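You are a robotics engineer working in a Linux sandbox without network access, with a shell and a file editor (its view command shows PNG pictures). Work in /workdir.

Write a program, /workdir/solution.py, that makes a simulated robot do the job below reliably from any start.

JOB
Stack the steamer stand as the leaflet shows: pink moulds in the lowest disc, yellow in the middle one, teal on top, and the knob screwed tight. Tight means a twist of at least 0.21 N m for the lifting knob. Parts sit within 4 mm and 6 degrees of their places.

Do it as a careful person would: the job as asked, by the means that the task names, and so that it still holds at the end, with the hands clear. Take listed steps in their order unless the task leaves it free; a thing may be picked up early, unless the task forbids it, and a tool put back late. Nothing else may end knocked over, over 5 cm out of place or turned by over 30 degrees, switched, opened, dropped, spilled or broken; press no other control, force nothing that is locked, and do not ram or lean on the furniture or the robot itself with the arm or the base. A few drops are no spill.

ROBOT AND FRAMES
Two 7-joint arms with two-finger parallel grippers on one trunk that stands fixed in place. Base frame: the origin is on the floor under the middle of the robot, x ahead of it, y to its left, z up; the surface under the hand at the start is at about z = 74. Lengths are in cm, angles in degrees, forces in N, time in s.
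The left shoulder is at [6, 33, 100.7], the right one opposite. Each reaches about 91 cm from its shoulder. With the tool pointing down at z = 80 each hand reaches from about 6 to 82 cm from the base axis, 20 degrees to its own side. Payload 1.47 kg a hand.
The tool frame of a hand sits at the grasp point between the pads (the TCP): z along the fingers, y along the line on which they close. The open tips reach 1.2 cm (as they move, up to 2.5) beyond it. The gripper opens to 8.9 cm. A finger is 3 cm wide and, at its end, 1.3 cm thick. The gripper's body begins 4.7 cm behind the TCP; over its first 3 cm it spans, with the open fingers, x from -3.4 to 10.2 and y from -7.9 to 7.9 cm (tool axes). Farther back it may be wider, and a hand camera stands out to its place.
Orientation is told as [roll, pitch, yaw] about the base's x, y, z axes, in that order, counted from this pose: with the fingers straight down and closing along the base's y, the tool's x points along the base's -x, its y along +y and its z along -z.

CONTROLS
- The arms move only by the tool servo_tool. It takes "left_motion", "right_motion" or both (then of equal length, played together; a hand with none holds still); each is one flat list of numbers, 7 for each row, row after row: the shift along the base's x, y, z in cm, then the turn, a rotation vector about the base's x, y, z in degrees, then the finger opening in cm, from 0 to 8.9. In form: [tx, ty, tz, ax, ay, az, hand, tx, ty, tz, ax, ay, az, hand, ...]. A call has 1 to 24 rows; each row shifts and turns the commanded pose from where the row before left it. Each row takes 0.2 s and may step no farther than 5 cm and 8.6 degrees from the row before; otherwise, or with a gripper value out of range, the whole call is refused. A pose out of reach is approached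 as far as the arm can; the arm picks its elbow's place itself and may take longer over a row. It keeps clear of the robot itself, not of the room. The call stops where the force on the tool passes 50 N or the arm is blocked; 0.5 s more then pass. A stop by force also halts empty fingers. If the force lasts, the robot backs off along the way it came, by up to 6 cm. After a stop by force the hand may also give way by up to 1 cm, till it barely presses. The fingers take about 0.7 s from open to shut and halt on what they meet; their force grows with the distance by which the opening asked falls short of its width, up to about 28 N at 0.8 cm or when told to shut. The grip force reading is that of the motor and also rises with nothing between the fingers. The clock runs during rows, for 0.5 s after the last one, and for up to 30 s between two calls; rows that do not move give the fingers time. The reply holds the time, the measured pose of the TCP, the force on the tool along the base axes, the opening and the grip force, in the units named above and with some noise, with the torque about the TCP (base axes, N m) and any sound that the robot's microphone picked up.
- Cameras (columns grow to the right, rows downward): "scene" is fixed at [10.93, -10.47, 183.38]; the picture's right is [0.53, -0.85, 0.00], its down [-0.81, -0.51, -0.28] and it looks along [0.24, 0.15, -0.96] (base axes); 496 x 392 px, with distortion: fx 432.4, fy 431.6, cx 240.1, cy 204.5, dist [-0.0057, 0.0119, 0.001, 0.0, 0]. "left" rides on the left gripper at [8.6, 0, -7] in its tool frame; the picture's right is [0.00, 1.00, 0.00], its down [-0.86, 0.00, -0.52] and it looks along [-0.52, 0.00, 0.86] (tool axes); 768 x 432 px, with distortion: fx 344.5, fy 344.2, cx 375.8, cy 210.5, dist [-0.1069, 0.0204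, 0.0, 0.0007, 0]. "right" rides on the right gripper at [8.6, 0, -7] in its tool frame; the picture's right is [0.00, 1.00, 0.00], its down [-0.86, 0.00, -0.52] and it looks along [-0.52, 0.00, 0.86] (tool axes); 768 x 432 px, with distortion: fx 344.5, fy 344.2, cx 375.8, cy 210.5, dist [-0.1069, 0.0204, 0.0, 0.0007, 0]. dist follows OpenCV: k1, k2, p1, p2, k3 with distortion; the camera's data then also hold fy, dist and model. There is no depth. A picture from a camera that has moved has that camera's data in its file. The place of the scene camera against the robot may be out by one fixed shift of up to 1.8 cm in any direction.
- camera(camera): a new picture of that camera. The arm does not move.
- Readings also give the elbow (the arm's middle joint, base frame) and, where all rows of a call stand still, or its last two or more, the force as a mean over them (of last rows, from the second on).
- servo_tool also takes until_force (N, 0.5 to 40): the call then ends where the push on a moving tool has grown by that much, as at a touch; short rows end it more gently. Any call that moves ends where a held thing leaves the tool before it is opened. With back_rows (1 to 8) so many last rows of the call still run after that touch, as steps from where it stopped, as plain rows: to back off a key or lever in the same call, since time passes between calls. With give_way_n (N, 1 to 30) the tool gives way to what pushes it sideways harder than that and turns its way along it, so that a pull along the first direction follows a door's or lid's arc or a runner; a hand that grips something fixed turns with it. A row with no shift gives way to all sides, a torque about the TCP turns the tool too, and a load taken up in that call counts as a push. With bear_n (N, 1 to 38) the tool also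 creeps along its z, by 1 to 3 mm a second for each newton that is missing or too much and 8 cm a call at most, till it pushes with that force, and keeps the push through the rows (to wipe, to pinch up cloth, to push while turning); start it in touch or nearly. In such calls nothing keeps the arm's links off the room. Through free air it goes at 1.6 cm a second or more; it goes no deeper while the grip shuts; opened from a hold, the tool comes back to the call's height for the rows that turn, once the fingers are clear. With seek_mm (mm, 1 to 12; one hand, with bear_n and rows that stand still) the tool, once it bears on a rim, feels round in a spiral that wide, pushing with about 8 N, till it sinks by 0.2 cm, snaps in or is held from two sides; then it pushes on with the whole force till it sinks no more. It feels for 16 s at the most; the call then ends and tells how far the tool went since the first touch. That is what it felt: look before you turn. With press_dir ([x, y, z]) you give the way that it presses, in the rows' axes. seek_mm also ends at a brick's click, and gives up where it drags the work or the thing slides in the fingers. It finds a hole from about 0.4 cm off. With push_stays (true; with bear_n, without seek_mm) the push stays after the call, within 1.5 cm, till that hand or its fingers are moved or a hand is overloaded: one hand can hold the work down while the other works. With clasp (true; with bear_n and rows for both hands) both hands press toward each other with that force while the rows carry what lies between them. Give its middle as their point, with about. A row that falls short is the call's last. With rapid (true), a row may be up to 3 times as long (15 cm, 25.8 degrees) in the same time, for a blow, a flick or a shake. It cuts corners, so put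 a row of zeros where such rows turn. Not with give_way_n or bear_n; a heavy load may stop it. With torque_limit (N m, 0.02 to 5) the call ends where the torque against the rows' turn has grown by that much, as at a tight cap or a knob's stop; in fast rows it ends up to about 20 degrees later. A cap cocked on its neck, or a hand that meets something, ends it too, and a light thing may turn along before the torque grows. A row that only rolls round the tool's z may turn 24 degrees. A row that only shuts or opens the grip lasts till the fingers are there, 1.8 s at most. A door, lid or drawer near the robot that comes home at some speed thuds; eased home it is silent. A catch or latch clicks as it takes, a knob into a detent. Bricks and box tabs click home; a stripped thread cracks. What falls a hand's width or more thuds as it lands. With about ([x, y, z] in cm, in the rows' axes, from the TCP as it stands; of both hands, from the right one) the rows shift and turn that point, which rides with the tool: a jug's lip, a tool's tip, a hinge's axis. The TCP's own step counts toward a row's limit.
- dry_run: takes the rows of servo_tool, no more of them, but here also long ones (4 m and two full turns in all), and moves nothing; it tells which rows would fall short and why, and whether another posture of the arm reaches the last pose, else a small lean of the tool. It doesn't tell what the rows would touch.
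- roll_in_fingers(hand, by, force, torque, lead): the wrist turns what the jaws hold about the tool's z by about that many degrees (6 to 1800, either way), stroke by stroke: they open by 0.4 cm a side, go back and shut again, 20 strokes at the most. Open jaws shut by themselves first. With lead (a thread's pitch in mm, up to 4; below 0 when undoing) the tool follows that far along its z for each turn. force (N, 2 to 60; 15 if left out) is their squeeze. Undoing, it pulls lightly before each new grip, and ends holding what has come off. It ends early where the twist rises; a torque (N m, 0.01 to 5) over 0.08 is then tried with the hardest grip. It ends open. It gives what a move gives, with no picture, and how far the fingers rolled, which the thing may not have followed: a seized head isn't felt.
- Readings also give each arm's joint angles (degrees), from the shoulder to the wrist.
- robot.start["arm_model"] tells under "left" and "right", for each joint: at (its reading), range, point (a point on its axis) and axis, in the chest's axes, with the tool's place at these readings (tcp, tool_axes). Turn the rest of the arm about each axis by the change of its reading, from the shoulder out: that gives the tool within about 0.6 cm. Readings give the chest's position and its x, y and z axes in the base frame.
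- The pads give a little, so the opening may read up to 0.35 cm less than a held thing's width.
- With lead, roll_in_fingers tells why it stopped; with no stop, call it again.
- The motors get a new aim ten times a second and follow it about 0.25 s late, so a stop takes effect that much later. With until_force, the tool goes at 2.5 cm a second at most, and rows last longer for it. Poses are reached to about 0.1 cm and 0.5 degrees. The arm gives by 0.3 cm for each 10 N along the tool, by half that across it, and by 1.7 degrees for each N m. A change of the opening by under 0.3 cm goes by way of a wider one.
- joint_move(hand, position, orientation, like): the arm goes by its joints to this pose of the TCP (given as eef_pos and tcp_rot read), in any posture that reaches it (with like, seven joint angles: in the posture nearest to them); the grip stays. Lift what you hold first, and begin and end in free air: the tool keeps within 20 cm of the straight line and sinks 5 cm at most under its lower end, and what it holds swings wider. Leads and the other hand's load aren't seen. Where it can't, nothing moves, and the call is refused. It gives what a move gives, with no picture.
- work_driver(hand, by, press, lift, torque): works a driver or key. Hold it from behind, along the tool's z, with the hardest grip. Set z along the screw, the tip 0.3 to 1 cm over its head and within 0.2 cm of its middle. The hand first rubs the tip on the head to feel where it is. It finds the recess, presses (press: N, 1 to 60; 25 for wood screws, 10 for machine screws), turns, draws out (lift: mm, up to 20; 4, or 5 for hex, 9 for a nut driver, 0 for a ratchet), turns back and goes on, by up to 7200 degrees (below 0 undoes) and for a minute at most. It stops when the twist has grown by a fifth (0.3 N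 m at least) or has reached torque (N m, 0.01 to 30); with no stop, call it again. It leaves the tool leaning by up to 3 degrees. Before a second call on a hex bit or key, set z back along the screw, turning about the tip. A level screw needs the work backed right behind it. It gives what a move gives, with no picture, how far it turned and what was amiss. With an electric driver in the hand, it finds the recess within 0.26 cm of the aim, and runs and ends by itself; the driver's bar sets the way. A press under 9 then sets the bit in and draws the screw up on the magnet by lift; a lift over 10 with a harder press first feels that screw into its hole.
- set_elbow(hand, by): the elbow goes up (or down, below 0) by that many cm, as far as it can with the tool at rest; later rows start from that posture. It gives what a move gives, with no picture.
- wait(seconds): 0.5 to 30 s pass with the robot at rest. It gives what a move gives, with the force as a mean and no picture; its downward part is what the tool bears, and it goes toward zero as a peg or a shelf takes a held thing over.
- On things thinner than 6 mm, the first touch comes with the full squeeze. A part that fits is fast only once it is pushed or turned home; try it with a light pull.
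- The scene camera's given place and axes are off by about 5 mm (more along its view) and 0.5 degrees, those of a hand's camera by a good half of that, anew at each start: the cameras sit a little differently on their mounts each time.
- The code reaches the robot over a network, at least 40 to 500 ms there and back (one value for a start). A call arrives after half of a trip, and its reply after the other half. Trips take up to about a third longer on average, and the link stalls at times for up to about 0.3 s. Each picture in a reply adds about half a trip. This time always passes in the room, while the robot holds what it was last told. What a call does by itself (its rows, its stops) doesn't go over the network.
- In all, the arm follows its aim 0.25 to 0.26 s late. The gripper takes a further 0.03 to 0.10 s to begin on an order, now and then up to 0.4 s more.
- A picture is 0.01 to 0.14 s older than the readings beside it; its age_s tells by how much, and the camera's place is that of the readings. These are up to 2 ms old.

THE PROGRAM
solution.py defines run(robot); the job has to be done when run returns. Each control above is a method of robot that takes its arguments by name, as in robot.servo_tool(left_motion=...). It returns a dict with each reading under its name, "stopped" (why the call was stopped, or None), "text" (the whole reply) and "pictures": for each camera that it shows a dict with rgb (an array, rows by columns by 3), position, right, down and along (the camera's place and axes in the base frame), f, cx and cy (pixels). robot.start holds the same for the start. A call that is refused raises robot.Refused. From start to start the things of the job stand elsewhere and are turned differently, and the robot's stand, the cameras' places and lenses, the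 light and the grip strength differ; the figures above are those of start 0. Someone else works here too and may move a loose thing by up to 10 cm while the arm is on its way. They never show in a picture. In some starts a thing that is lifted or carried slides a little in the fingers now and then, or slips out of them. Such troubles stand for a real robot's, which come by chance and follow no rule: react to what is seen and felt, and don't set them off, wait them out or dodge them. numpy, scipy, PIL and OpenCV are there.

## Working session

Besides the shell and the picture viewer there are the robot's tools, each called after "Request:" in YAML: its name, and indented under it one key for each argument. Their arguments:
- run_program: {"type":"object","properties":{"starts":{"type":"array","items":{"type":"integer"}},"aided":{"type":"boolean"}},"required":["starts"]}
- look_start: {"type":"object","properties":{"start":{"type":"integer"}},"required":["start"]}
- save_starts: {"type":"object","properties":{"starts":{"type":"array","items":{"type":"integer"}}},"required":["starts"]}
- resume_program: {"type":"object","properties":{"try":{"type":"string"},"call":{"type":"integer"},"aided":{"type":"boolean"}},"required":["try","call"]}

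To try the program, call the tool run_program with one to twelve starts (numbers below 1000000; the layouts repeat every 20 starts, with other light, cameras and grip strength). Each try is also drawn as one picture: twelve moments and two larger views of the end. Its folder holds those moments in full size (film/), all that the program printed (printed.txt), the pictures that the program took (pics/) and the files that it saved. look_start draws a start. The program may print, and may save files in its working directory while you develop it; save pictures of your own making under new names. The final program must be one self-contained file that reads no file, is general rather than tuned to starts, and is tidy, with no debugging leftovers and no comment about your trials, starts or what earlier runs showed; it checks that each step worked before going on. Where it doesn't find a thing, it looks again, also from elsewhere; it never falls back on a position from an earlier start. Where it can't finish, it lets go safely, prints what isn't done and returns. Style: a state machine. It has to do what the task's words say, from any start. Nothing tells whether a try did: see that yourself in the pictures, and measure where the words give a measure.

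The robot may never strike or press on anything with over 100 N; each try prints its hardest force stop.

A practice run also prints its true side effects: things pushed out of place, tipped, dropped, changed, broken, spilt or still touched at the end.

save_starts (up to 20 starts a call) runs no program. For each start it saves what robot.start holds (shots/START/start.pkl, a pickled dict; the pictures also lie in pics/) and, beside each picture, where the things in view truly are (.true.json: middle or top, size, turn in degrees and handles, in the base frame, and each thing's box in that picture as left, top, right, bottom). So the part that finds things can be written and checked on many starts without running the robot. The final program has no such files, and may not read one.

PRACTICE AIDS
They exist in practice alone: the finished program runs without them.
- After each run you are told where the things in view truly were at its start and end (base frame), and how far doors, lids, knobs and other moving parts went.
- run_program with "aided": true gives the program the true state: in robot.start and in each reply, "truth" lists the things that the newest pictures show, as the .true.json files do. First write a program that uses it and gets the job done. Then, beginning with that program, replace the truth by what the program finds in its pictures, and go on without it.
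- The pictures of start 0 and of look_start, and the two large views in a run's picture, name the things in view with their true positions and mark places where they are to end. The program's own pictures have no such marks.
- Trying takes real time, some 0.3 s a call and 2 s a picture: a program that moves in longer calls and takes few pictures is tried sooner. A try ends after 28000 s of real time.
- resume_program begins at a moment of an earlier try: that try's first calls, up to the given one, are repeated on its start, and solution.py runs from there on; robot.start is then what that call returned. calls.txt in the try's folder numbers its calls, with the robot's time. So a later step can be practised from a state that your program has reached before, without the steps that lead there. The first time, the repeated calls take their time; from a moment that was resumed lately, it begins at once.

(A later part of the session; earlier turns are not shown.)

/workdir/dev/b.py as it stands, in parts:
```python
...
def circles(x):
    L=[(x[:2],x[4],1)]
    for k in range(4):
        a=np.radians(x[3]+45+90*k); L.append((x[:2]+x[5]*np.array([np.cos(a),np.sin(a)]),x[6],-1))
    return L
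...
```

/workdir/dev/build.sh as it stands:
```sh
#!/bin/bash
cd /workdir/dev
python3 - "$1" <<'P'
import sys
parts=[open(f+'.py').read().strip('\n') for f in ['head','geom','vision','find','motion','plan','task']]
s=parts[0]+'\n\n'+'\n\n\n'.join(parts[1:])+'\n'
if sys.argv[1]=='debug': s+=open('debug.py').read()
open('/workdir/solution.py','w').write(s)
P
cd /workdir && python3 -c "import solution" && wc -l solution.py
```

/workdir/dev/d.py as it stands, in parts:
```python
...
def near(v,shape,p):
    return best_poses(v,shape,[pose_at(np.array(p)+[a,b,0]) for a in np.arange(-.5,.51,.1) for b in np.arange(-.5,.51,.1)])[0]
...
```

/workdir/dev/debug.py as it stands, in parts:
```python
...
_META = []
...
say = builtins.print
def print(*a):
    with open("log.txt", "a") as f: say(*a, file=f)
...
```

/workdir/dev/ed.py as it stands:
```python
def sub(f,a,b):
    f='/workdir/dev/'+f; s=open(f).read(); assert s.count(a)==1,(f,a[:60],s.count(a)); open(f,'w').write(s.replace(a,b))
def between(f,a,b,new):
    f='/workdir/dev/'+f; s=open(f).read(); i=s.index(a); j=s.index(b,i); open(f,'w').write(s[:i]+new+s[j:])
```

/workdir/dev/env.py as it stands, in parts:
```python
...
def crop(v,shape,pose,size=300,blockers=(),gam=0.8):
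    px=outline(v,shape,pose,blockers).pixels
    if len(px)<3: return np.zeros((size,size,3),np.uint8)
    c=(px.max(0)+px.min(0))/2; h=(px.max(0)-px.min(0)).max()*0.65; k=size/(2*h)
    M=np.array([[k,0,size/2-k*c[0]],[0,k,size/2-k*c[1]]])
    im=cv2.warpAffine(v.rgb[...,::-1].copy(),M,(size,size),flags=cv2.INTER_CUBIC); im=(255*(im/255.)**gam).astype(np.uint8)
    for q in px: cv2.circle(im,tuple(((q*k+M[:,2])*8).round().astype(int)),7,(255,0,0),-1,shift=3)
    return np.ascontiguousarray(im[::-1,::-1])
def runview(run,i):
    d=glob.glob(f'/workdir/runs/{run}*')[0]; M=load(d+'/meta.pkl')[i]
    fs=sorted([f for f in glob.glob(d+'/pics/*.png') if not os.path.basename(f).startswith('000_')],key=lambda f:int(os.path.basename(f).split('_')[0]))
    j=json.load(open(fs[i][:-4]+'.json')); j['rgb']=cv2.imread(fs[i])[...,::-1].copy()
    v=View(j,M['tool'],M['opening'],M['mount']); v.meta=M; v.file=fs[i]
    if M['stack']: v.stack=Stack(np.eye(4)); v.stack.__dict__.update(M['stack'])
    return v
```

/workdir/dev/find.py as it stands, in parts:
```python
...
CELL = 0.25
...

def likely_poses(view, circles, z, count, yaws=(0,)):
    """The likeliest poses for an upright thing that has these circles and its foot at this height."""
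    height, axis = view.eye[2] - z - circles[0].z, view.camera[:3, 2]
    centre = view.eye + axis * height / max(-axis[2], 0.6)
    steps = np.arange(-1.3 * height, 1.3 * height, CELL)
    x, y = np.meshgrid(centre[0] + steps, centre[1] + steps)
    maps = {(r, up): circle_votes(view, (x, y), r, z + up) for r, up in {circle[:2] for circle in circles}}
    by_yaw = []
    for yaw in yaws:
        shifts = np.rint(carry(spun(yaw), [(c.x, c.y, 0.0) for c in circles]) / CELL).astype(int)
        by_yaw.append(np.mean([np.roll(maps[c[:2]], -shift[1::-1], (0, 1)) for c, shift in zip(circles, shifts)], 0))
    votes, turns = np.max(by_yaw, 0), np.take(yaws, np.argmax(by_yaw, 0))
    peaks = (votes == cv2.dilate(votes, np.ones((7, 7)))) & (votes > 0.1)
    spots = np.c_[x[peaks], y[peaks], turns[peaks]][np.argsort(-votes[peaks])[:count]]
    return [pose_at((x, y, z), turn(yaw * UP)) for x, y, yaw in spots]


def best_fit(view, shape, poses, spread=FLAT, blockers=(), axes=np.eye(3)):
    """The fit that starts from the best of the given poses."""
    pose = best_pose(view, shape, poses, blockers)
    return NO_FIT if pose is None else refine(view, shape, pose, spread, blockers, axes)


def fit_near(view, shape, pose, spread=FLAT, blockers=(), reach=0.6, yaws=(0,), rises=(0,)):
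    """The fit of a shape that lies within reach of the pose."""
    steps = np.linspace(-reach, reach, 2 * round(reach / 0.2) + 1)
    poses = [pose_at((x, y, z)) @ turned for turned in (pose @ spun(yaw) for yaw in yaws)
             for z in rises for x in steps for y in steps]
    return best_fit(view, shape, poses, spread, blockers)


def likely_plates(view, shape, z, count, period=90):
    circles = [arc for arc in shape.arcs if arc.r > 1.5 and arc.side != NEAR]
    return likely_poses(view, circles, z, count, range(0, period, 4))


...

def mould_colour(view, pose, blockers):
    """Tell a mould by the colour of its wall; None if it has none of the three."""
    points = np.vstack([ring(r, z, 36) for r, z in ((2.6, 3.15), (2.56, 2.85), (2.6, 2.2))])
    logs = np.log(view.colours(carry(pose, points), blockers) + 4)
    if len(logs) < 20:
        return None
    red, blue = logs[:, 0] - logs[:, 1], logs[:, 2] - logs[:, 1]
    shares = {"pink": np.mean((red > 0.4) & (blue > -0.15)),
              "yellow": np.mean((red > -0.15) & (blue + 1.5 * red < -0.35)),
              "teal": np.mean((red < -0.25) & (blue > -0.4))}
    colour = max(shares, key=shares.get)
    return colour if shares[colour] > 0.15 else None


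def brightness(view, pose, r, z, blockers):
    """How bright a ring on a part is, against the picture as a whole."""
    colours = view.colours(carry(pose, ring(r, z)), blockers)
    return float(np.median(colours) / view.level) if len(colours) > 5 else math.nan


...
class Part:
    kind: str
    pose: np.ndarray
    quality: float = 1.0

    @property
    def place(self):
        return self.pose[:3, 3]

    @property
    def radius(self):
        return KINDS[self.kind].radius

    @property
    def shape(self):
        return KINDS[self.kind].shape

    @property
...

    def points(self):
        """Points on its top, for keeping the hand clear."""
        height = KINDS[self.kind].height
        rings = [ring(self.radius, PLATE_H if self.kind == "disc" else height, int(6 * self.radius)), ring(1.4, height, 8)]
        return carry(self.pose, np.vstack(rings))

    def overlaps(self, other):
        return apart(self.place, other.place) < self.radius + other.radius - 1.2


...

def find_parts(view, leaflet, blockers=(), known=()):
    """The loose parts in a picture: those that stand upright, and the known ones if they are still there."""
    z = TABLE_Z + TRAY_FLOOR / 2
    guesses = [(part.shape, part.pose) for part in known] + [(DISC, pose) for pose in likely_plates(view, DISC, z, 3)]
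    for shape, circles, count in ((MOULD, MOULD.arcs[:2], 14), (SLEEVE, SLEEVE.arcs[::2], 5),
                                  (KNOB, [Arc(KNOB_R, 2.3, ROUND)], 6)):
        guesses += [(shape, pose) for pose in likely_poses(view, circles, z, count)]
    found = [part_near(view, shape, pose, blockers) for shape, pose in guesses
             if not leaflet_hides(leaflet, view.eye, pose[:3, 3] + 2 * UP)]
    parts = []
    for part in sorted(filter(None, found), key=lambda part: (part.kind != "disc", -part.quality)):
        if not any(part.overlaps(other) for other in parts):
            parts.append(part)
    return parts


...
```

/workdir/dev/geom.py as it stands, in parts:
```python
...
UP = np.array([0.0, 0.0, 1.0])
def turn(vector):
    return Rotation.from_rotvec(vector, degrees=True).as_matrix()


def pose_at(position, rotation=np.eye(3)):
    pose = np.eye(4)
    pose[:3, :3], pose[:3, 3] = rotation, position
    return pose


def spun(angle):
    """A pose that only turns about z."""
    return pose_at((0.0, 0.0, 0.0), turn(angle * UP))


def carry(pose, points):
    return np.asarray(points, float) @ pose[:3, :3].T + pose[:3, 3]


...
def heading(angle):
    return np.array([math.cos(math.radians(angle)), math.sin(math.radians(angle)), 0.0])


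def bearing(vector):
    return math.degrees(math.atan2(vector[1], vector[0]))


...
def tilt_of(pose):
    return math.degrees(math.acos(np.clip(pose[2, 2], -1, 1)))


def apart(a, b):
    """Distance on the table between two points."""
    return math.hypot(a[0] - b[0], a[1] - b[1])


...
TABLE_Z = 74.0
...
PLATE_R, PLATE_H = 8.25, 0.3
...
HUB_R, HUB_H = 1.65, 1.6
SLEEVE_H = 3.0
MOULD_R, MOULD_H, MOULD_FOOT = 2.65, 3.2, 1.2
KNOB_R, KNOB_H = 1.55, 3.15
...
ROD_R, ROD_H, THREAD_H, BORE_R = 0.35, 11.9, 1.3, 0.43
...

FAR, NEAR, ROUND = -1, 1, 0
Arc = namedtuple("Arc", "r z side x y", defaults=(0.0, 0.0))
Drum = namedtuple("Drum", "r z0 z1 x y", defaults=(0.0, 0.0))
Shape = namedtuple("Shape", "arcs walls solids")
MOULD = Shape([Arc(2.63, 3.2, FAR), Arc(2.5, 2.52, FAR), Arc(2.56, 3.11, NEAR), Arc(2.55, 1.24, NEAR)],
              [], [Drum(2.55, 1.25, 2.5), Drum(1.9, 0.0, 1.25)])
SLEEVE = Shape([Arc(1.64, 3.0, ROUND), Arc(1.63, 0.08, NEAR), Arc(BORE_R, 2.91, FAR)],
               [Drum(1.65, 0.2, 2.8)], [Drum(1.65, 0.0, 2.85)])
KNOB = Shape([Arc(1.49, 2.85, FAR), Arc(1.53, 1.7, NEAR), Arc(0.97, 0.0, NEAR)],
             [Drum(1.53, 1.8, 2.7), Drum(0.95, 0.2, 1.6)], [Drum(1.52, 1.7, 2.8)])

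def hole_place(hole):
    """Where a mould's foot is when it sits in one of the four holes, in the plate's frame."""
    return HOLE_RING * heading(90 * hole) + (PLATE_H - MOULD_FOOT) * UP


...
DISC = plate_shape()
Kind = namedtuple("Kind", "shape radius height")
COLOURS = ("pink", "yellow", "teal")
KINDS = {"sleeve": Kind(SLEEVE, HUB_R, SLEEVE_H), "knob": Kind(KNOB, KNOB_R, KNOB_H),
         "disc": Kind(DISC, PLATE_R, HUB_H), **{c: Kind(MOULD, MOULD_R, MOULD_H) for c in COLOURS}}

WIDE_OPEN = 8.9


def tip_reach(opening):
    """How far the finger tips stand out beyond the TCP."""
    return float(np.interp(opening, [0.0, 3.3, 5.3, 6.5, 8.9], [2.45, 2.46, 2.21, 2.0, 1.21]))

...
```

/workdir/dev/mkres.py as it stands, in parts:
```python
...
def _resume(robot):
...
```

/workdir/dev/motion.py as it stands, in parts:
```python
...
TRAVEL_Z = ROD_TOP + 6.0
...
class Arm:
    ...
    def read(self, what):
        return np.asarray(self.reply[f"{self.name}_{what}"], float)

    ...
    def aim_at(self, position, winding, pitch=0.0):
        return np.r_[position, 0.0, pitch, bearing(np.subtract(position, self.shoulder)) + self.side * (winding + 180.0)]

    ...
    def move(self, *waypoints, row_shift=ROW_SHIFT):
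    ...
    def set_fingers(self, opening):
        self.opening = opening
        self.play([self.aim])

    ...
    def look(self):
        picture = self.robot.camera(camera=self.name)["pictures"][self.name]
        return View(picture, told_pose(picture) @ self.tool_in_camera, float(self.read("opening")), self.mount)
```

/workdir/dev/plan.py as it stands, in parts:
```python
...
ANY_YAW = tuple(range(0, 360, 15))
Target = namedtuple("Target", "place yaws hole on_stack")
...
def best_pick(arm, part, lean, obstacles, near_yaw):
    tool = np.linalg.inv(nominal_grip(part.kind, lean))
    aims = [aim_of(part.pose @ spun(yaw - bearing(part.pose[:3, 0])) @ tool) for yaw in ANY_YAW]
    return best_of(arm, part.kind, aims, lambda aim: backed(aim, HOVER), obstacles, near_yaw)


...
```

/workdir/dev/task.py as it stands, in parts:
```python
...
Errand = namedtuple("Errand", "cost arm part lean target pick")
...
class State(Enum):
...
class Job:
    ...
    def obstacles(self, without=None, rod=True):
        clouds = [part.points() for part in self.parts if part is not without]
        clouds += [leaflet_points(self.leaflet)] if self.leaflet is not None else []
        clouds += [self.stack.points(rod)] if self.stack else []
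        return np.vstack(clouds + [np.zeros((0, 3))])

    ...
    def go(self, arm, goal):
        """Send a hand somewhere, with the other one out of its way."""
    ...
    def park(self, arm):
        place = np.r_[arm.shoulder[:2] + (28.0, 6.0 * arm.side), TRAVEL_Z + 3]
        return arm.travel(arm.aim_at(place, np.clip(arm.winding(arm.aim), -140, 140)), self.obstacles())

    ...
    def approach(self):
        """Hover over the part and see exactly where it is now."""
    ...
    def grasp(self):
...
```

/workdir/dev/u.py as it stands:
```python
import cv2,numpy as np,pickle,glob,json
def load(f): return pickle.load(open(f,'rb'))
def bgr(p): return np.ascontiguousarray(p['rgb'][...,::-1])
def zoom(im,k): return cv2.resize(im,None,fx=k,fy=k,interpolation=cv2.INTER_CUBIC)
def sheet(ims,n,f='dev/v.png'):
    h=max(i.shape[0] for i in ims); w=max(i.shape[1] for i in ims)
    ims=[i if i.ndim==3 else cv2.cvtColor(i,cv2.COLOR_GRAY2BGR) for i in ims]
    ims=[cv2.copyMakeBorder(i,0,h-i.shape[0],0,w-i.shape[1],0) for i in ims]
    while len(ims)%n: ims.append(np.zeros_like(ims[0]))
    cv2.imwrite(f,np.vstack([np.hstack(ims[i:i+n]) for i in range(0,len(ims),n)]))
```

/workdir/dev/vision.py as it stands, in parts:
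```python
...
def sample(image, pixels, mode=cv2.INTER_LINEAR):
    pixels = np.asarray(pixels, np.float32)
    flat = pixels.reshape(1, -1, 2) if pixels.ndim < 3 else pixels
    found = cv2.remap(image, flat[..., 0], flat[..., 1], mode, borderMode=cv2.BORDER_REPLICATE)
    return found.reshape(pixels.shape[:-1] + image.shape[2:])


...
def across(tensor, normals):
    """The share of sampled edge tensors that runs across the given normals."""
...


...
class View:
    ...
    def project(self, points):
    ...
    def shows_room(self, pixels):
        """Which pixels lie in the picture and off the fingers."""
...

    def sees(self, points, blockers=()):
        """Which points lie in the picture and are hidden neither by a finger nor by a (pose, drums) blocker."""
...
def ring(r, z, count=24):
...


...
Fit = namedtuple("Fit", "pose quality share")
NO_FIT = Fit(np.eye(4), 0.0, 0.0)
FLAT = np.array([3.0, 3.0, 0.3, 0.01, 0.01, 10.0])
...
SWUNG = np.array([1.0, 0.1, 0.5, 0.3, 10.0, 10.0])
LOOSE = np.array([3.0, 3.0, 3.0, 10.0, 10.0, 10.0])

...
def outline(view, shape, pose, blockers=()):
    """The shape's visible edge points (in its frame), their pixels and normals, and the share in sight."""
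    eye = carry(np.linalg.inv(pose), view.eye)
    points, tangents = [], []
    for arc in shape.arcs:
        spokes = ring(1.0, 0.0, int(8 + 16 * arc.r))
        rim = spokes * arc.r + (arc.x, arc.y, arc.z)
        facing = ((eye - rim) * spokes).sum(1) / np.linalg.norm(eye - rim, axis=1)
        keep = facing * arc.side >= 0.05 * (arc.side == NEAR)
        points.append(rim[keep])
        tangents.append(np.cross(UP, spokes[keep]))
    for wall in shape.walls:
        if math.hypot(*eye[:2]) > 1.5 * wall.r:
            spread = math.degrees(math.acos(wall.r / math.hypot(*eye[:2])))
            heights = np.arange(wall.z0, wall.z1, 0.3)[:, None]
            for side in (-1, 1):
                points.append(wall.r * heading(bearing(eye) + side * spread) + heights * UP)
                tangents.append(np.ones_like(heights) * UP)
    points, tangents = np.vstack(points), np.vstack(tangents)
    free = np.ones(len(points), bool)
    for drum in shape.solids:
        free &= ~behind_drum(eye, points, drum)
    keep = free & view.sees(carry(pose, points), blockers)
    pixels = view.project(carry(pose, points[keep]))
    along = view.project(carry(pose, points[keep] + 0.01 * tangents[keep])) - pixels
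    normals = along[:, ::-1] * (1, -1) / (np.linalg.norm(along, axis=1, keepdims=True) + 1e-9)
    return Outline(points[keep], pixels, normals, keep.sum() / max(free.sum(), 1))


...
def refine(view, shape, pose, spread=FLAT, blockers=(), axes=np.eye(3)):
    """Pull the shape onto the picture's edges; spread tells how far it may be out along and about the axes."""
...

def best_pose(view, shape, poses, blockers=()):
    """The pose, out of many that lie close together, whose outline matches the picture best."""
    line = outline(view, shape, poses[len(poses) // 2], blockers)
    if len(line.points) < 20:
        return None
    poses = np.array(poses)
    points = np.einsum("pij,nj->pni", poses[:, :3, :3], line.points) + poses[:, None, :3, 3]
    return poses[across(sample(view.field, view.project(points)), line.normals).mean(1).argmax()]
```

View /workdir/dev/v.png

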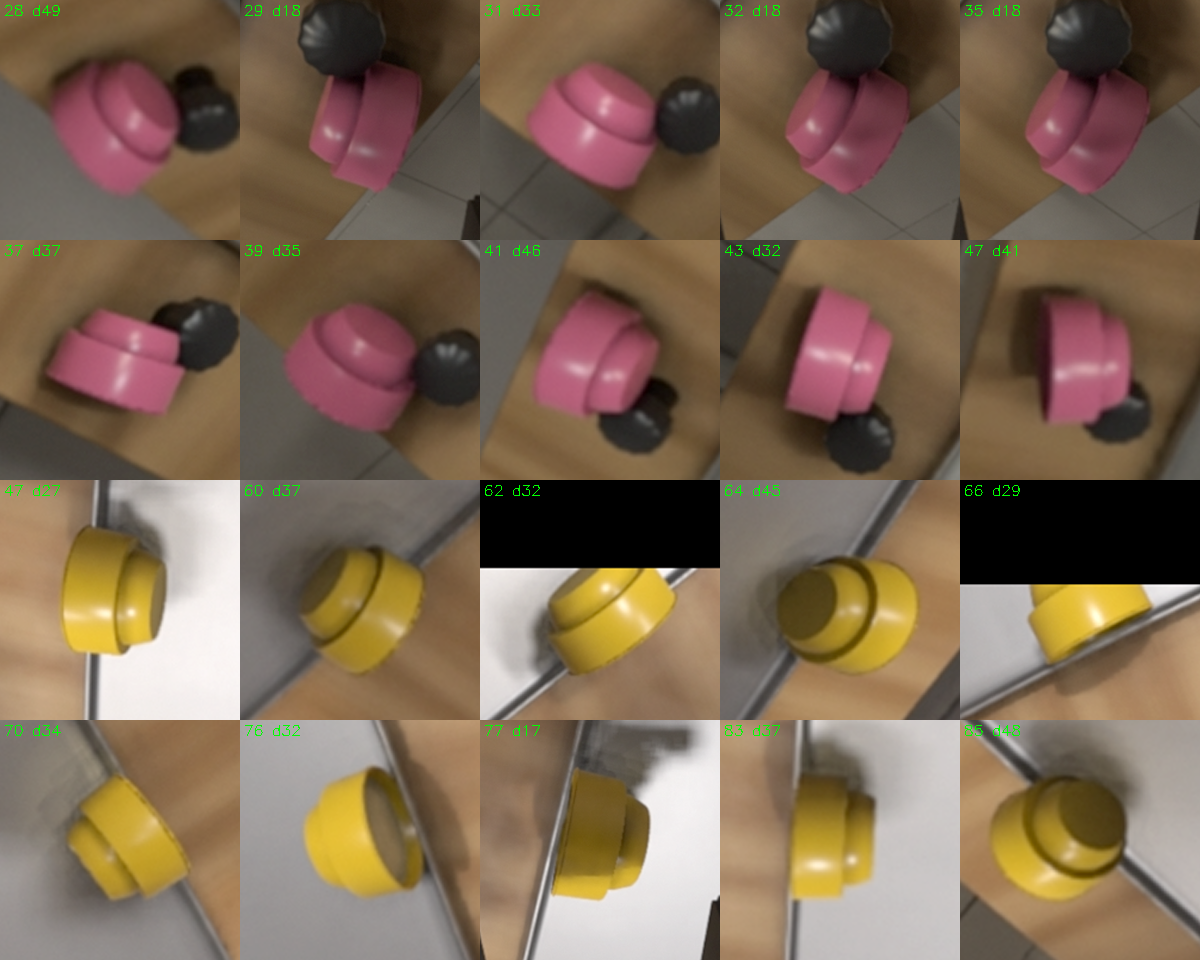

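```bash
cd /workdir/dev; cp -r /workdir/dev /tmp/dev_bak_ctx5; python3 - <<'P'
from ed import *
sub('geom.py','''

def hole_place(hole):''','''
FALLEN_MOULD = Shape([Arc(2.62, 3.18, FAR), Arc(2.55, 1.22, ROUND), Arc(1.72, 0.03, ROUND)],
                     [Drum(2.57, 1.4, 3.0)], [Drum(2.57, 1.2, 3.2), Drum(1.8, 0.0, 1.2)])
FALLEN_SLEEVE = Shape([Arc(1.63, 2.97, FAR), Arc(1.63, 0.03, NEAR), Arc(BORE_R, 3.0, ROUND), Arc(BORE_R, 0.0, ROUND)],
                      [Drum(1.65, 0.2, 2.8)], [Drum(1.65, 0.0, 3.0)])
FALLEN_KNOB = Shape([Arc(1.49, 2.85, FAR), Arc(1.53, 1.7, NEAR), Arc(0.97, 0.0, NEAR)],
                    KNOB.walls, [Drum(1.52, 1.7, 2.8), Drum(1.0, 0.0, 3.15)])


def hole_place(hole):''')
between('geom.py','Kind = namedtuple','WIDE_OPEN','''COLOURS = ("pink", "yellow", "teal")

# The shape upright and fallen, the size, and the tilts at which the part may come to rest after a fall.
Kind = namedtuple("Kind", "shape fallen radius height rests")
KINDS = {"sleeve": Kind(SLEEVE, FALLEN_SLEEVE, HUB_R, SLEEVE_H, (90,)),
         "knob": Kind(KNOB, FALLEN_KNOB, KNOB_R, KNOB_H, (72, 90, 165)),
         "disc": Kind(DISC, DISC, PLATE_R, HUB_H, (10, 20)),
         **{colour: Kind(MOULD, FALLEN_MOULD, MOULD_R, MOULD_H, (25, 58, 90, 180)) for colour in COLOURS}}

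''')
sub('geom.py','FAR, NEAR, ROUND = -1, 1, 0','# Which half of a circle shows as an edge when it is seen from above; from below it is the other half.\nFAR, NEAR, ROUND = -1, 1, 0')
sub('vision.py','keep = facing * arc.side >= 0.05 * (arc.side == NEAR)','side = arc.side if eye[2] > arc.z else -arc.side\n        keep = facing * side >= 0.05 * (side == NEAR)')
between('vision.py','def best_pose(','    poses = np.array(poses)','''def best_pose(view, shape, poses, blockers=()):
    """Out of many poses that lie close together, the one whose outline matches the picture best."""
    line = outline(view, shape, poses[len(poses) // 2], blockers)
    if len(line.points) < 20:
        return NO_FIT
''')
sub('vision.py','''    return poses[across(sample(view.field, view.project(points)), line.normals).mean(1).argmax()]''','''    matches = across(sample(view.field, view.project(points)), line.normals).mean(1)
    return Fit(poses[matches.argmax()], float(matches.max()), line.share)''')
sub('vision.py','LOOSE = np.array','RESTING = np.array([3.0, 3.0, 0.4, 10.0, 10.0, 10.0])\nLOOSE = np.array')
between('find.py','def likely_poses(','    maps = {','''def grid_under(view, z):
    """Places at this height all over the picture."""
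    height, axis = view.eye[2] - z, view.camera[:3, 2]
    centre = view.eye + axis * height / max(-axis[2], 0.6)
    steps = np.arange(-1.3 * height, 1.3 * height, CELL)
    return np.meshgrid(centre[0] + steps, centre[1] + steps)


def summits(votes, least, count):
    """The indices of the highest peaks of a map."""
    rows, columns = np.nonzero((votes == cv2.dilate(votes, np.ones((7, 7)))) & (votes > least))
    return [(rows[k], columns[k]) for k in np.argsort(-votes[rows, columns])[:count]]


def likely_poses(view, circles, z, count, yaws=(0,)):
    """The likeliest poses for an upright thing that has these circles and its foot at this height."""
    x, y = grid_under(view, z + circles[0].z)
''')
between('find.py','    votes, turns = np.max','def likely_plates','''    votes, turns = np.max(by_yaw, 0), np.take(yaws, np.argmax(by_yaw, 0))
    return [pose_at((x[at], y[at], z), turn(turns[at] * UP)) for at in summits(votes, 0.1, count)]


def best_fit(view, shape, poses, spread=FLAT, blockers=(), axes=np.eye(3)):
    """The fit that starts from the best of the given poses."""
    start = best_pose(view, shape, poses, blockers)
    return start if start is NO_FIT else refine(view, shape, start.pose, spread, blockers, axes)


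def around(pose, reach, yaws=(0,), rises=(0,)):
    steps = np.linspace(-reach, reach, 2 * round(reach / 0.2) + 1)
    shifts = np.zeros((len(rises) * len(steps) ** 2, 4, 4))
    shifts[:, 2::-1, 3] = list(itertools.product(rises, steps, steps))
    return np.vstack([pose @ spun(yaw) + shifts for yaw in yaws])


def fit_near(view, shape, pose, spread=FLAT, blockers=(), reach=0.6, yaws=(0,), rises=(0,)):
    """The fit of a shape that lies within reach of the pose."""
    return best_fit(view, shape, around(pose, reach, yaws, rises), spread, blockers)


''')
between('find.py','def mould_colour(','def brightness(','''def colour_masks(colours):
    """Which of the colours could be those of a mould's wall."""
    logs = np.log(colours + 4.0)
    red, blue = logs[..., 0] - logs[..., 1], logs[..., 2] - logs[..., 1]
    return {"pink": (red > 0.4) & (blue > -0.15), "yellow": (red > -0.15) & (blue + 1.5 * red < -0.35),
            "teal": (red < -0.25) & (blue > -0.4)}


def mould_colour(view, pose, blockers):
    """Tell a mould by the colour of its wall; None if it has none of the three."""
    points = np.vstack([ring(r, z, 36) for r, z in ((2.6, 3.15), (2.56, 2.85), (2.6, 2.2))])
    colours = view.colours(carry(pose, points), blockers)
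    if len(colours) < 20:
        return None
    shares = {colour: mask.mean() for colour, mask in colour_masks(colours).items()}
    colour = max(shares, key=shares.get)
    return colour if shares[colour] > 0.15 else None


''')
sub('find.py','''def find_parts(''','''def likely_blobs(view, kind, z):
    """The places at this height where a patch of the part's size and colour stands out."""
    x, y = grid_under(view, z)
    pixels = view.project(np.dstack([x, y, np.full_like(x, z)]))
    colours, shown = sample(view.rgb, pixels).astype(np.float32), view.shows_room(pixels).astype(np.float32)
    shade = colour_masks(colours)[kind] if kind in COLOURS else np.log(colours[..., 2 if kind == "sleeve" else 0] + 10)
    inner, outer = (cv2.GaussianBlur(np.float32(shade * shown), (0, 0), size) / (cv2.GaussianBlur(shown, (0, 0), size) + 1e-6)
                    for size in np.array([0.6, 1.2]) * KINDS[kind].radius / CELL)
    votes = {"sleeve": np.abs(inner - outer), "knob": outer - inner}.get(kind, inner - outer) * shown
    return [np.array([x[at], y[at], z]) for at in summits(votes, 0.08, 12)]


def resting_pose(kind, middle, floor, tilt, way):
    """The pose of a part that lies tilted on a floor of this height, with its middle over the given place."""
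    pose = pose_at(middle, turn(tilt * heading(way))) @ pose_at(-KINDS[kind].height / 2 * UP)
    return pose_at((floor - Part(kind, pose, fallen=True).points()[:, 2].min()) * UP) @ pose


def fallen_near(view, kind, middle, floor, blockers):
    """The fallen part of this kind that the picture shows near the place, if any."""
    shape = KINDS[kind].fallen
    poses = [resting_pose(kind, middle, floor, tilt, way)
             for tilt in KINDS[kind].rests for way in range(0, 360 if tilt < 180 else 1, 15)]
    starts = sorted((best_pose(view, shape, around(pose, 1.0), blockers) for pose in poses), key=quality_of)[-4:]
    fit = max((refine(view, shape, start.pose, RESTING, blockers) for start in starts), key=quality_of)
    return Part(kind, fit.pose, fit.quality, True), fit


def find_parts(''')
sub('find.py','    quality: float = 1.0\n','    quality: float = 1.0\n    fallen: bool = False\n')
sub('find.py','        return KINDS[self.kind].shape\n','        return KINDS[self.kind].fallen if self.fallen else KINDS[self.kind].shape\n')
between('find.py','    def points(self):','    def overlaps','''    def points(self):
        """Points on its top, or all round it if it has fallen."""
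        if self.fallen:
            return carry(self.pose, np.vstack([ring(drum.r, z, 16) for drum in self.shape.solids for z in drum[1:3]]))
        height = KINDS[self.kind].height
        rings = [ring(self.radius, PLATE_H if self.kind == "disc" else height, int(6 * self.radius)), ring(1.4, height, 8)]
        return carry(self.pose, np.vstack(rings))

''')
P
cat > t2.py <<'P'
from env import *
import time
ims=[]
for run,p,t0,kind in (('016_start45',(63.9,-44.9,76.6),164,'pink'),('016_start50',(46.1,43.4,77.0),500,'yellow')):
    M=load(glob.glob(f'/workdir/runs/{run}*')[0]+'/meta.pkl'); n=0
    for i,m in enumerate(M):
        if m['time']<t0 or apart(m['tool'][:3,3],p)>35: continue
        v=runview(run,i)
        if v.sees(np.array([p])).all() and n<12:
            n+=1; t=time.time(); B=likely_blobs(v,kind,76.6); k=int(np.argmin([apart(b,p) for b in B])) if B else None
            if k is None: print(i,'none'); continue
            part,fit=fallen_near(v,kind,B[k],74.2,[]); mid=carry(part.pose,(0,0,1.6))
            print(i,'d%.0f'%np.linalg.norm(v.eye-p),len(B),k,'%.1f'%apart(B[k],p),'q %.2f sh %.2f'%(fit.quality,fit.share),mid-p,'tilt %.0f way %.0f'%(tilt_of(part.pose),bearing(part.pose[:3,2])),'%.2fs'%(time.time()-t))
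            ims.append(crop(v,part.shape,part.pose,200))
sheet(ims,6,'v.png')
P
python3 t2.py
```

```text
28 d49 1 0 0.3 q 0.63 sh 1.00 [ 0.09  0.2  -0.07] tilt 52 way -144 0.76s
29 d18 1 0 0.5 q 0.53 sh 1.00 [-0.01  0.18  0.09] tilt 88 way -77 0.59s
31 d33 1 0 0.3 q 0.62 sh 1.00 [ 0.07  0.1  -0.37] tilt 35 way -95 0.68s
32 d18 1 0 0.5 q 0.59 sh 1.00 [0.12 0.18 0.16] tilt 86 way -79 0.74s
35 d18 1 0 0.7 q 0.60 sh 1.00 [0.09 0.17 0.17] tilt 86 way -79 0.58s
37 d37 1 0 0.2 q 0.56 sh 1.00 [-0.28 -0.85 -0.08] tilt 19 way -177 0.56s
39 d35 1 0 0.5 q 0.69 sh 1.00 [ 0.05 -0.16 -0.21] tilt 24 way -78 0.61s
41 d46 5 0 0.1 q 0.62 sh 1.00 [ 0.58 -0.43  0.06] tilt 88 way -176 0.64s
43 d32 2 0 0.2 q 0.50 sh 1.00 [-0.16 -0.8  -0.12] tilt 21 way 8 0.64s
47 d41 1 0 0.3 q 0.58 sh 1.00 [ 0.04 -0.36 -0.02] tilt 61 way -163 0.67s
53 d31 1 0 0.1 q 0.53 sh 1.00 [ 0.43 -0.69 -0.28] tilt 28 way -169 0.56s
59 d35 3 0 0.4 q 0.65 sh 1.00 [ 0.02 -0.06 -0.04] tilt 59 way -66 0.59s
47 d27 1 0 0.6 q 0.70 sh 1.00 [ 0.26 -0.01 -0.04] tilt 86 way 91 0.61s
60 d37 1 0 0.7 q 0.60 sh 1.00 [ 0.52 -0.29 -0.66] tilt 30 way 142 0.72s
62 d32 1 0 0.4 q 0.62 sh 0.64 [ 0.15  0.21 -0.68] tilt 29 way -142 0.57s
64 d45 3 0 1.2 q 0.72 sh 1.00 [ 0.51  1.24 -0.37] tilt 53 way -93 0.90s
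66 d29 1 0 0.4 q 0.55 sh 0.43 [-0.56 -0.83 -0.61] tilt 25 way -179 0.64s
70 d34 1 0 0.5 q 0.67 sh 1.00 [ 0.27 -0.16 -0.11] tilt 86 way 91 0.86s
76 d32 1 0 0.8 q 0.71 sh 1.00 [ 0.03  0.06 -0.53] tilt 56 way 100 0.85s
77 d17 1 0 0.3 q 0.71 sh 1.00 [0.09 0.07 0.04] tilt 85 way 90 0.83s
83 d37 1 0 0.6 q 0.79 sh 1.00 [ 0.01  0.25 -0.23] tilt 87 way 91 0.88s
85 d48 2 0 1.3 q 0.81 sh 1.00 [ 0.77  1.03 -0.27] tilt 55 way -90 0.89s
87 d33 1 0 1.1 q 0.83 sh 1.00 [-0.15 -0.1  -0.29] tilt 89 way 91 0.86s
88 d17 1 0 0.2 q 0.76 sh 1.00 [0.11 0.1  0.08] tilt 85 way 90 0.85s
```

View /workdir/dev/v.png

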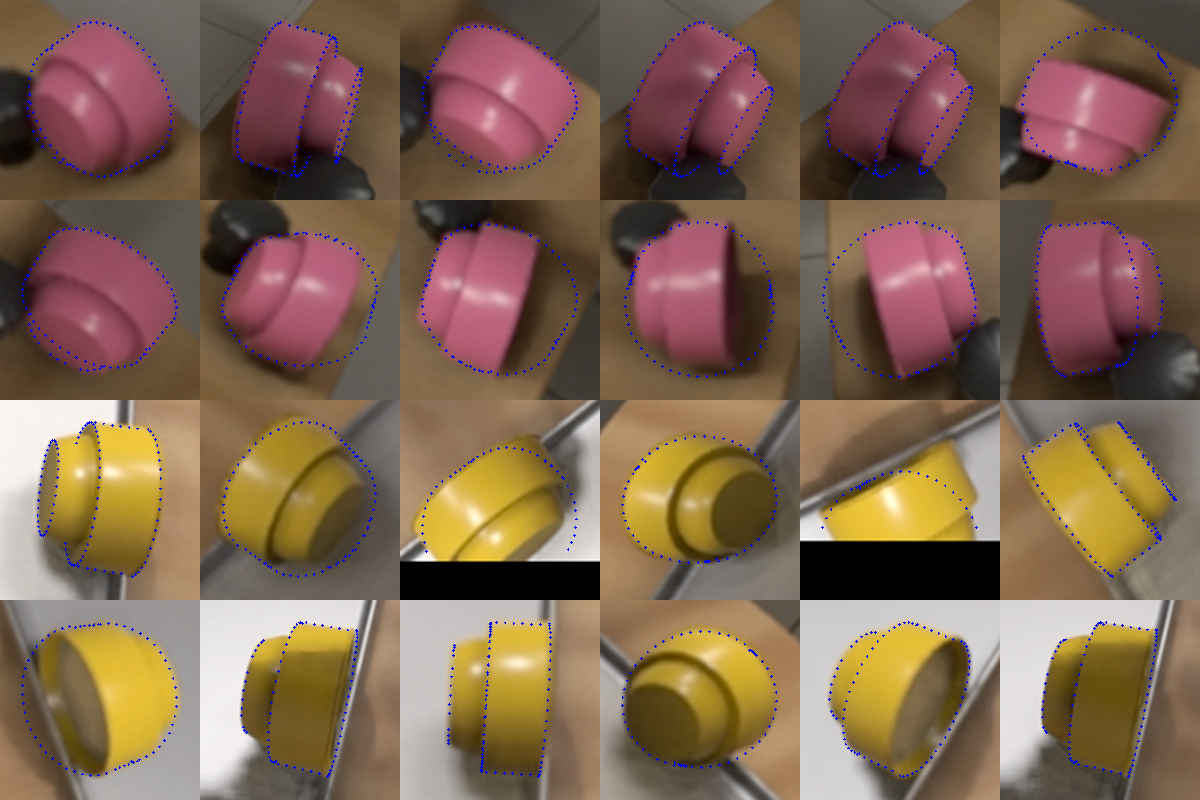

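```bash
cd /workdir; ls runs/016_start43/model_* | head -2; grep -m1 -B2 -A3 "PLAN" runs/016_start43/log.txt | cut -c1-700; sed -n 28,42p runs/016_start43/calls.txt | tr '\n' ';'
cat > dev/x3.py <<'P'
def run(robot):
    j = _resume(robot); T = []
    def tip(kind, near, pitch, height):
        part = min((p for p in j.parts if p.kind == kind and not p.fallen), key=lambda p: apart(p.place, near))
        arm = j.arms[int(part.place[1] < 0)]
        lean = 0 if apart(part.place, arm.shoulder) > 55 else -20
        pick = best_pick(arm, part, lean, j.obstacles(part), arm.aim_at(part.place, 0)[5]).aim
        j.errand = Errand(0, arm, part, lean, Target(part.place, ANY_YAW, None, False), pick)
        if j.approach() is not State.GRASP or j.grasp() is not State.CARRY: return say("no", kind)
        spot = np.r_[near[2:], TABLE_Z + height + 2]
        up = arm.aim_at(np.r_[spot[:2], TRAVEL_Z], 0)
        j.go(arm, up); up = up.copy(); up[4] = pitch; arm.move(up); low = up.copy(); low[2] = spot[2]; arm.move(low)
        arm.held = None; arm.set_fingers(8.9); arm.move(up); up[4] = 0; arm.move(up)
        t = robot.camera(camera=arm.name)["truth"]; _META.append(None)
        j.parts.append(Part(kind, pose_at((*spot[:2], TABLE_Z))))
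        say(kind, spot, arm.read("joint angles"))
        T.append((kind, spot))
    tip("knob", (0, 0, 62, -34), 78, 4)
    tip("sleeve", (74, -42, 58, -40), 78, 4)
    tip("sleeve", (39, 12, 62, 47), 60, 3)
    tip("teal", (49.6, 29, 50, 29), 85, 16)
    tip("yellow", (50.7, -28, 51, -27), 60, 5)
    tip("pink", (50, 37.6, 50, 38), 85, 14)
    for arm, places in ((j.arms[0], [(48, 32), (58, 44)]), (j.arms[1], [(52, -28), (60, -38)])):
        for place in places:
            for w, z in ((-130, 95), (-45, 86), (45, 86), (130, 88)):
                a = arm.aim_at((*place, z), w)
                if j.go(arm, a): arm.look()
        j.park(arm)
    say([(k, np.round(v, 1).tolist() if k == "middle" else v) for t in robot.camera(camera="scene")["truth"] for k, v in t.items() if k in ("name", "middle")])
P
```

```text
runs/016_start43/model_0067.pkl
runs/016_start43/model_0146.pkl
   stack True [54.91  8.54] [46.83] q 0.89 sh 1.00 dz -0.00 tilt 0.1
   mounts [array([-0.05,  0.19, -0.16,  0.1 ,  0.34,  0.  ]), array([ 0.11, -0.33,  0.01, -0.06,  1.12, -1.76])] [('pink', [45.0, -26.0]), ('disc', [62.0, -15.0]), ('knob', [63.0, -40.0]), ('sleeve', [74.0, -41.0]), ('teal', [50.0, -19.0]), ('teal', [40.0, -11.0]), ('yellow', [51.0, -28.0]), ('pink', [49.0, -10.0]), ('pink', [42.0, -30.0]), ('yellow', [41.0, -20.0]), ('disc', [62.0, 34.0]), ('teal', [42.0, 38.0]), ('teal', [50.0, 29.0]), ('sleeve', [39.0, 12.0]), ('pink', [50.0, 38.0]), ('yellow', [50.0, 46.0]), ('pink', [42.0, 47.0]), ('yellow', [41.0, 29.0])] [74.6  6.9]
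[67] PLAN
   errand left pink [42.04 46.58 74.28] lean -10 cost 3.5 hole 0 [58.4  12.26 75.1 ] w 24 cpu 2.7
[67] APPROACH
   elbow left [  4.42  58.19 117.1 ] -> [ 10.3   40.67 129.17] [  84.  -11. -106.  133.   -8.   54.   29.]
28 67.2 s servo_tool;29 67.8 s camera;30 101.9 s servo_tool;31 107.2 s servo_tool;32 109.0 s set_elbow;33 109.3 s camera;34 113.4 s servo_tool;35 115.5 s servo_tool;36 117.5 s servo_tool;37 119.6 s servo_tool;38 121.0 s servo_tool;39 123.1 s servo_tool;40 127.6 s servo_tool;41 128.0 s camera;42 130.0 s servo_tool;
```

```bash
cd /workdir; python3 dev/mkres.py runs/016_start43/model_0067.pkl dev/x3.py
```

```text
1664 solution.py
```

Request:
resume_program:
  try: "016_start43"
  call: 29
  aided: true

```text
start 43: the program ran to its end; ended at 371 s after 121 calls; force stops 0; side effects: st knob on the floor; picture: runs/021_start43/film.png
truly, at the start (base frame, cm): steamer stand middle [55.0, 8.5, 81.0], turned 0.0 degrees; pink cake mould middle [42.1, 46.5, 76.0], turned -92.0 degrees; pink cake mould middle [50.0, 37.6, 76.0], turned -92.0 degrees; pink cake mould middle [42.3, -29.9, 76.0], turned -92.0 degrees; pink cake mould middle [50.1, -11.0, 76.0], turned -88.0 degrees; spacer sleeve middle [39.3, 11.8, 75.5], turned 166.0 degrees; steamer disc middle [62.3, 34.4, 75.2], turned -92.0 degrees; yellow cake mould middle [41.4, 29.4, 76.0], turned -92.0 degrees; yellow cake mould middle [50.3, 46.2, 76.0], turned -92.0 degrees; yellow cake mould middle [41.0, -20.1, 76.0], turned 174.0 degrees; yellow cake mould middle [50.7, -28.2, 76.0], turned -88.0 degrees; spacer sleeve middle [74.3, -42.7, 75.5], turned 136.0 degrees; steamer disc middle [62.8, -16.3, 75.2], turned -88.0 degrees; teal cake mould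 middle [41.8, 37.9, 76.0], turned -92.0 degrees; teal cake mould middle [49.6, 29.1, 76.0], turned -92.0 degrees; teal cake mould middle [40.8, -11.0, 76.0], turned 26.0 degrees
truly, at the end (base frame, cm): steamer stand middle [55.0, 8.5, 81.0], turned 0.0 degrees; pink cake mould middle [42.1, 46.5, 76.0], turned -92.0 degrees; pink cake mould middle [50.0, 37.6, 76.0], turned -92.0 degrees; pink cake mould middle [43.3, -29.9, 76.0], turned -96.0 degrees; pink cake mould middle [50.1, -11.0, 76.0], turned -88.0 degrees; spacer sleeve middle [59.1, 46.3, 75.9], turned -16.0 degrees; steamer disc middle [62.4, 34.4, 75.2], turned -92.0 degrees; yellow cake mould middle [41.4, 29.4, 76.0], turned -92.0 degrees; yellow cake mould middle [50.3, 46.2, 76.0], turned -92.0 degrees; yellow cake mould middle [41.0, -20.1, 76.0], turned 174.0 degrees; yellow cake mould middle [59.1, -30.8, 77.0], turned 80.0 degrees; spacer sleeve middle [51.5, -39.9, 75.5], turned 47.0 degrees; steamer disc middle [62.8, -16.3, 75.2], turned -88.0 degrees; teal cake mould middle [41.8, 37.9, 76.0], turned -92.0 degrees; teal cake mould middle [54.4, 28.4, 76.1], turned -58.0 degrees; teal cake mould middle [40.8, -11.0, 76.0], turned 26.0 degrees
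knob [ 62. -34.  80.] [ 2.4 18.2 -3.9 98.5  1.2 62.9 -0.9]
sleeve [ 58. -40.  80.] [-12.9  11.8   5.6 107.1  -1.2  61.    0.8]
sleeve [62. 47. 79.] [ -2.7  22.4 -13.5  93.    5.4  65.3  -3.2]
teal [50. 29. 92.] [ -41.6   54.6   86.1   93.8  124.8  -84.5 -135.7]
yellow [ 51. -27.  81.] [-17.4  -1.4  24.8 123.3   0.6  57.7  -0.6]
no pink
[('name', 'steamer stand'), ('name', 'pink cake mould'), ('name', 'pink cake mould'), ('name', 'pink cake mould'), ('name', 'pink cake mould'), ('name', 'spacer sleeve'), ('name', 'steamer disc'), ('name', 'yellow cake mould'), ('name', 'yellow cake mould'), ('name', 'yellow cake mould'), ('name', 'yellow cake mould'), ('name', 'spacer sleeve'), ('name', 'steamer disc'), ('name', 'teal cake mould'), ('name', 'teal cake mould'), ('name', 'teal cake mould')]
```

```bash
cd /workdir; grep -v "pic\|glide" runs/021_start43/log.txt | cut -c1-260 | head -50; ls runs/021_start43/pics | head -8; python3 - <<'P'
import json,glob
f=sorted(glob.glob('/workdir/runs/021_start43/pics/*.json'))
print(len(f), [x.split('/')[-1] for x in f[-4:]])
P
```

```text
[67] APPROACH
[73] GRASP
   part knob [ 62.66 -40.75  74.2 ] tilt 0.0 q 0.78 misturn 0.0 open 3.2 27.7
   ! right [  61.89  -34.15   83.72   -0.4    78.1  -181.2 ] -> [  62.    -34.     80.      0.     78.   -181.02] F [-0.1  0.3  0.3] o 3.2 j [ -6.  49.   5. 136.  -1. -83.  -4.] the right wrist leant on something, up to 46 N | stops so far: 1 | stopped in row 
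   ! right [  61.87  -34.25   83.73   -0.6    78.1  -181.3 ] -> [  61.89  -34.15   83.72   -0.4    78.1  -181.2 ] F [-0.1  0.1 -0.3] o 8.9 j [ -7.  49.   5. 136.  -2. -83.  -4.] heard: thud | stops so far: 1
[105] APPROACH
[108] GRASP
   part sleeve [ 74.31 -42.71  74.05] tilt 0.0 q 0.88 misturn 0.0 open 3.19 22.3
   ! right [  58.02  -40.12   81.08    0.1    78.3  -187.2 ] -> [  58.    -40.     80.      0.     78.   -187.67] F [-0.1 -0.7  0.8] o 3.19 j [ -5.  54.  -3. 139.  -0. -91.   2.] the right wrist leant on something, up to 39 N | stops so far: 2 | stopped in row
[140] APPROACH
   elbow left [ 28.32  40.23 118.69] -> [ 19.54  30.52 127.12] [ 175.  -20. -134.  119.  -22.   69.   -7.]
   unwind left [ 175.  -20. -134.  119.  -22.   69.   -7.] -> [ 52.  10. -19.  96.  -6.  92. -27.] [ 44.81  11.1  101.52   0.2  -20.2  119.9 ] 6 s
[161] GRASP
   part sleeve [39.23 11.87 73.98] tilt 0.0 q 0.82 misturn 0.0 open 3.19 22.0
[193] APPROACH
[198] GRASP
   part teal [49.53 29.16 74.35] tilt 0.0 q 0.93 misturn 0.0 open 5.1 13.7
   ! left [ 49.94  28.98  91.84   3.9   85.2  178.8 ] -> [ 50.    29.    92.     0.    85.   174.81] F [ 0.3 -1.3 -0.1] o 8.87 j [-62.  78.  66. 163. -13. -94. -71.] heard: thud | stops so far: 2
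[231] APPROACH
[235] GRASP
   part yellow [ 50.58 -28.09  74.37] tilt 0.0 q 0.86 misturn 0.0 open 5.25 16.7
[267] APPROACH
   ! left [ 51.03  33.39  93.79  -0.3  -12.9  148.9 ] -> [ 51.83  35.81  84.6   -0.   -20.   135.  ] F [0.3 0.  0.3] o 6.79 j [ -31.   56.   70.   76.  129.  -95. -175.] left hand out of reach, approached as far as the arm can: row 7 (row 7: joint 6, 7 at its 
   travel failed left [ 51.03  33.39  93.79  -0.3  -12.9  148.9 ] [ 51.83  35.81  84.6   -0.   -20.   135.  ]
   ! left [ 50.9   33.37  93.82  -0.4  -12.4  147.5 ] -> [48.   32.   95.    0.    0.   48.64] F [ 0.2  0.2 -0.8] o 6.79 j [ -32.   55.   71.   77.  129.  -95. -176.] left hand out of reach, approached as far as the arm can: row 3 (row 3: joint 6, 7 at its end
   travel failed left [ 50.9   33.37  93.82  -0.4  -12.4  147.5 ] [48.   32.   95.    0.    0.   48.64]
   ! left [ 54.18  39.43  94.69  -0.1    0.4  150.9 ] -> [58.   44.   95.    0.    0.   61.94] F [0.4 0.  0.1] o 6.79 j [ -46.   64.   89.   78.  116.  -94. -176.] left hand out of reach, approached as far as the arm can: row 6 (row 6: joint 6, 7 at its end (1
   travel failed left [ 54.18  39.43  94.69  -0.1    0.4  150.9 ] [58.   44.   95.    0.    0.   61.94]
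   ! left [ 54.25  39.6   94.63  -0.1    0.4  151.  ] -> [ 58.    44.    86.     0.     0.   146.94] F [-1.1  0.1  0.7] o 6.79 j [ -46.   64.   89.   78.  115.  -94. -176.] left hand out of reach, approached as far as the arm can: row 1 (row 1: joint 6, 7 at i
   travel failed left [ 54.25  39.6   94.63  -0.1    0.4  151.  ] [ 58.    44.    86.     0.     0.   146.94]
041_right.json
041_right.png
043_left.json
043_left.png
044_right.json
044_right.png
047_right.json
047_right.png
27 ['180_right.json', '183_right.json', '185_right.json', '187_scene.json']
```

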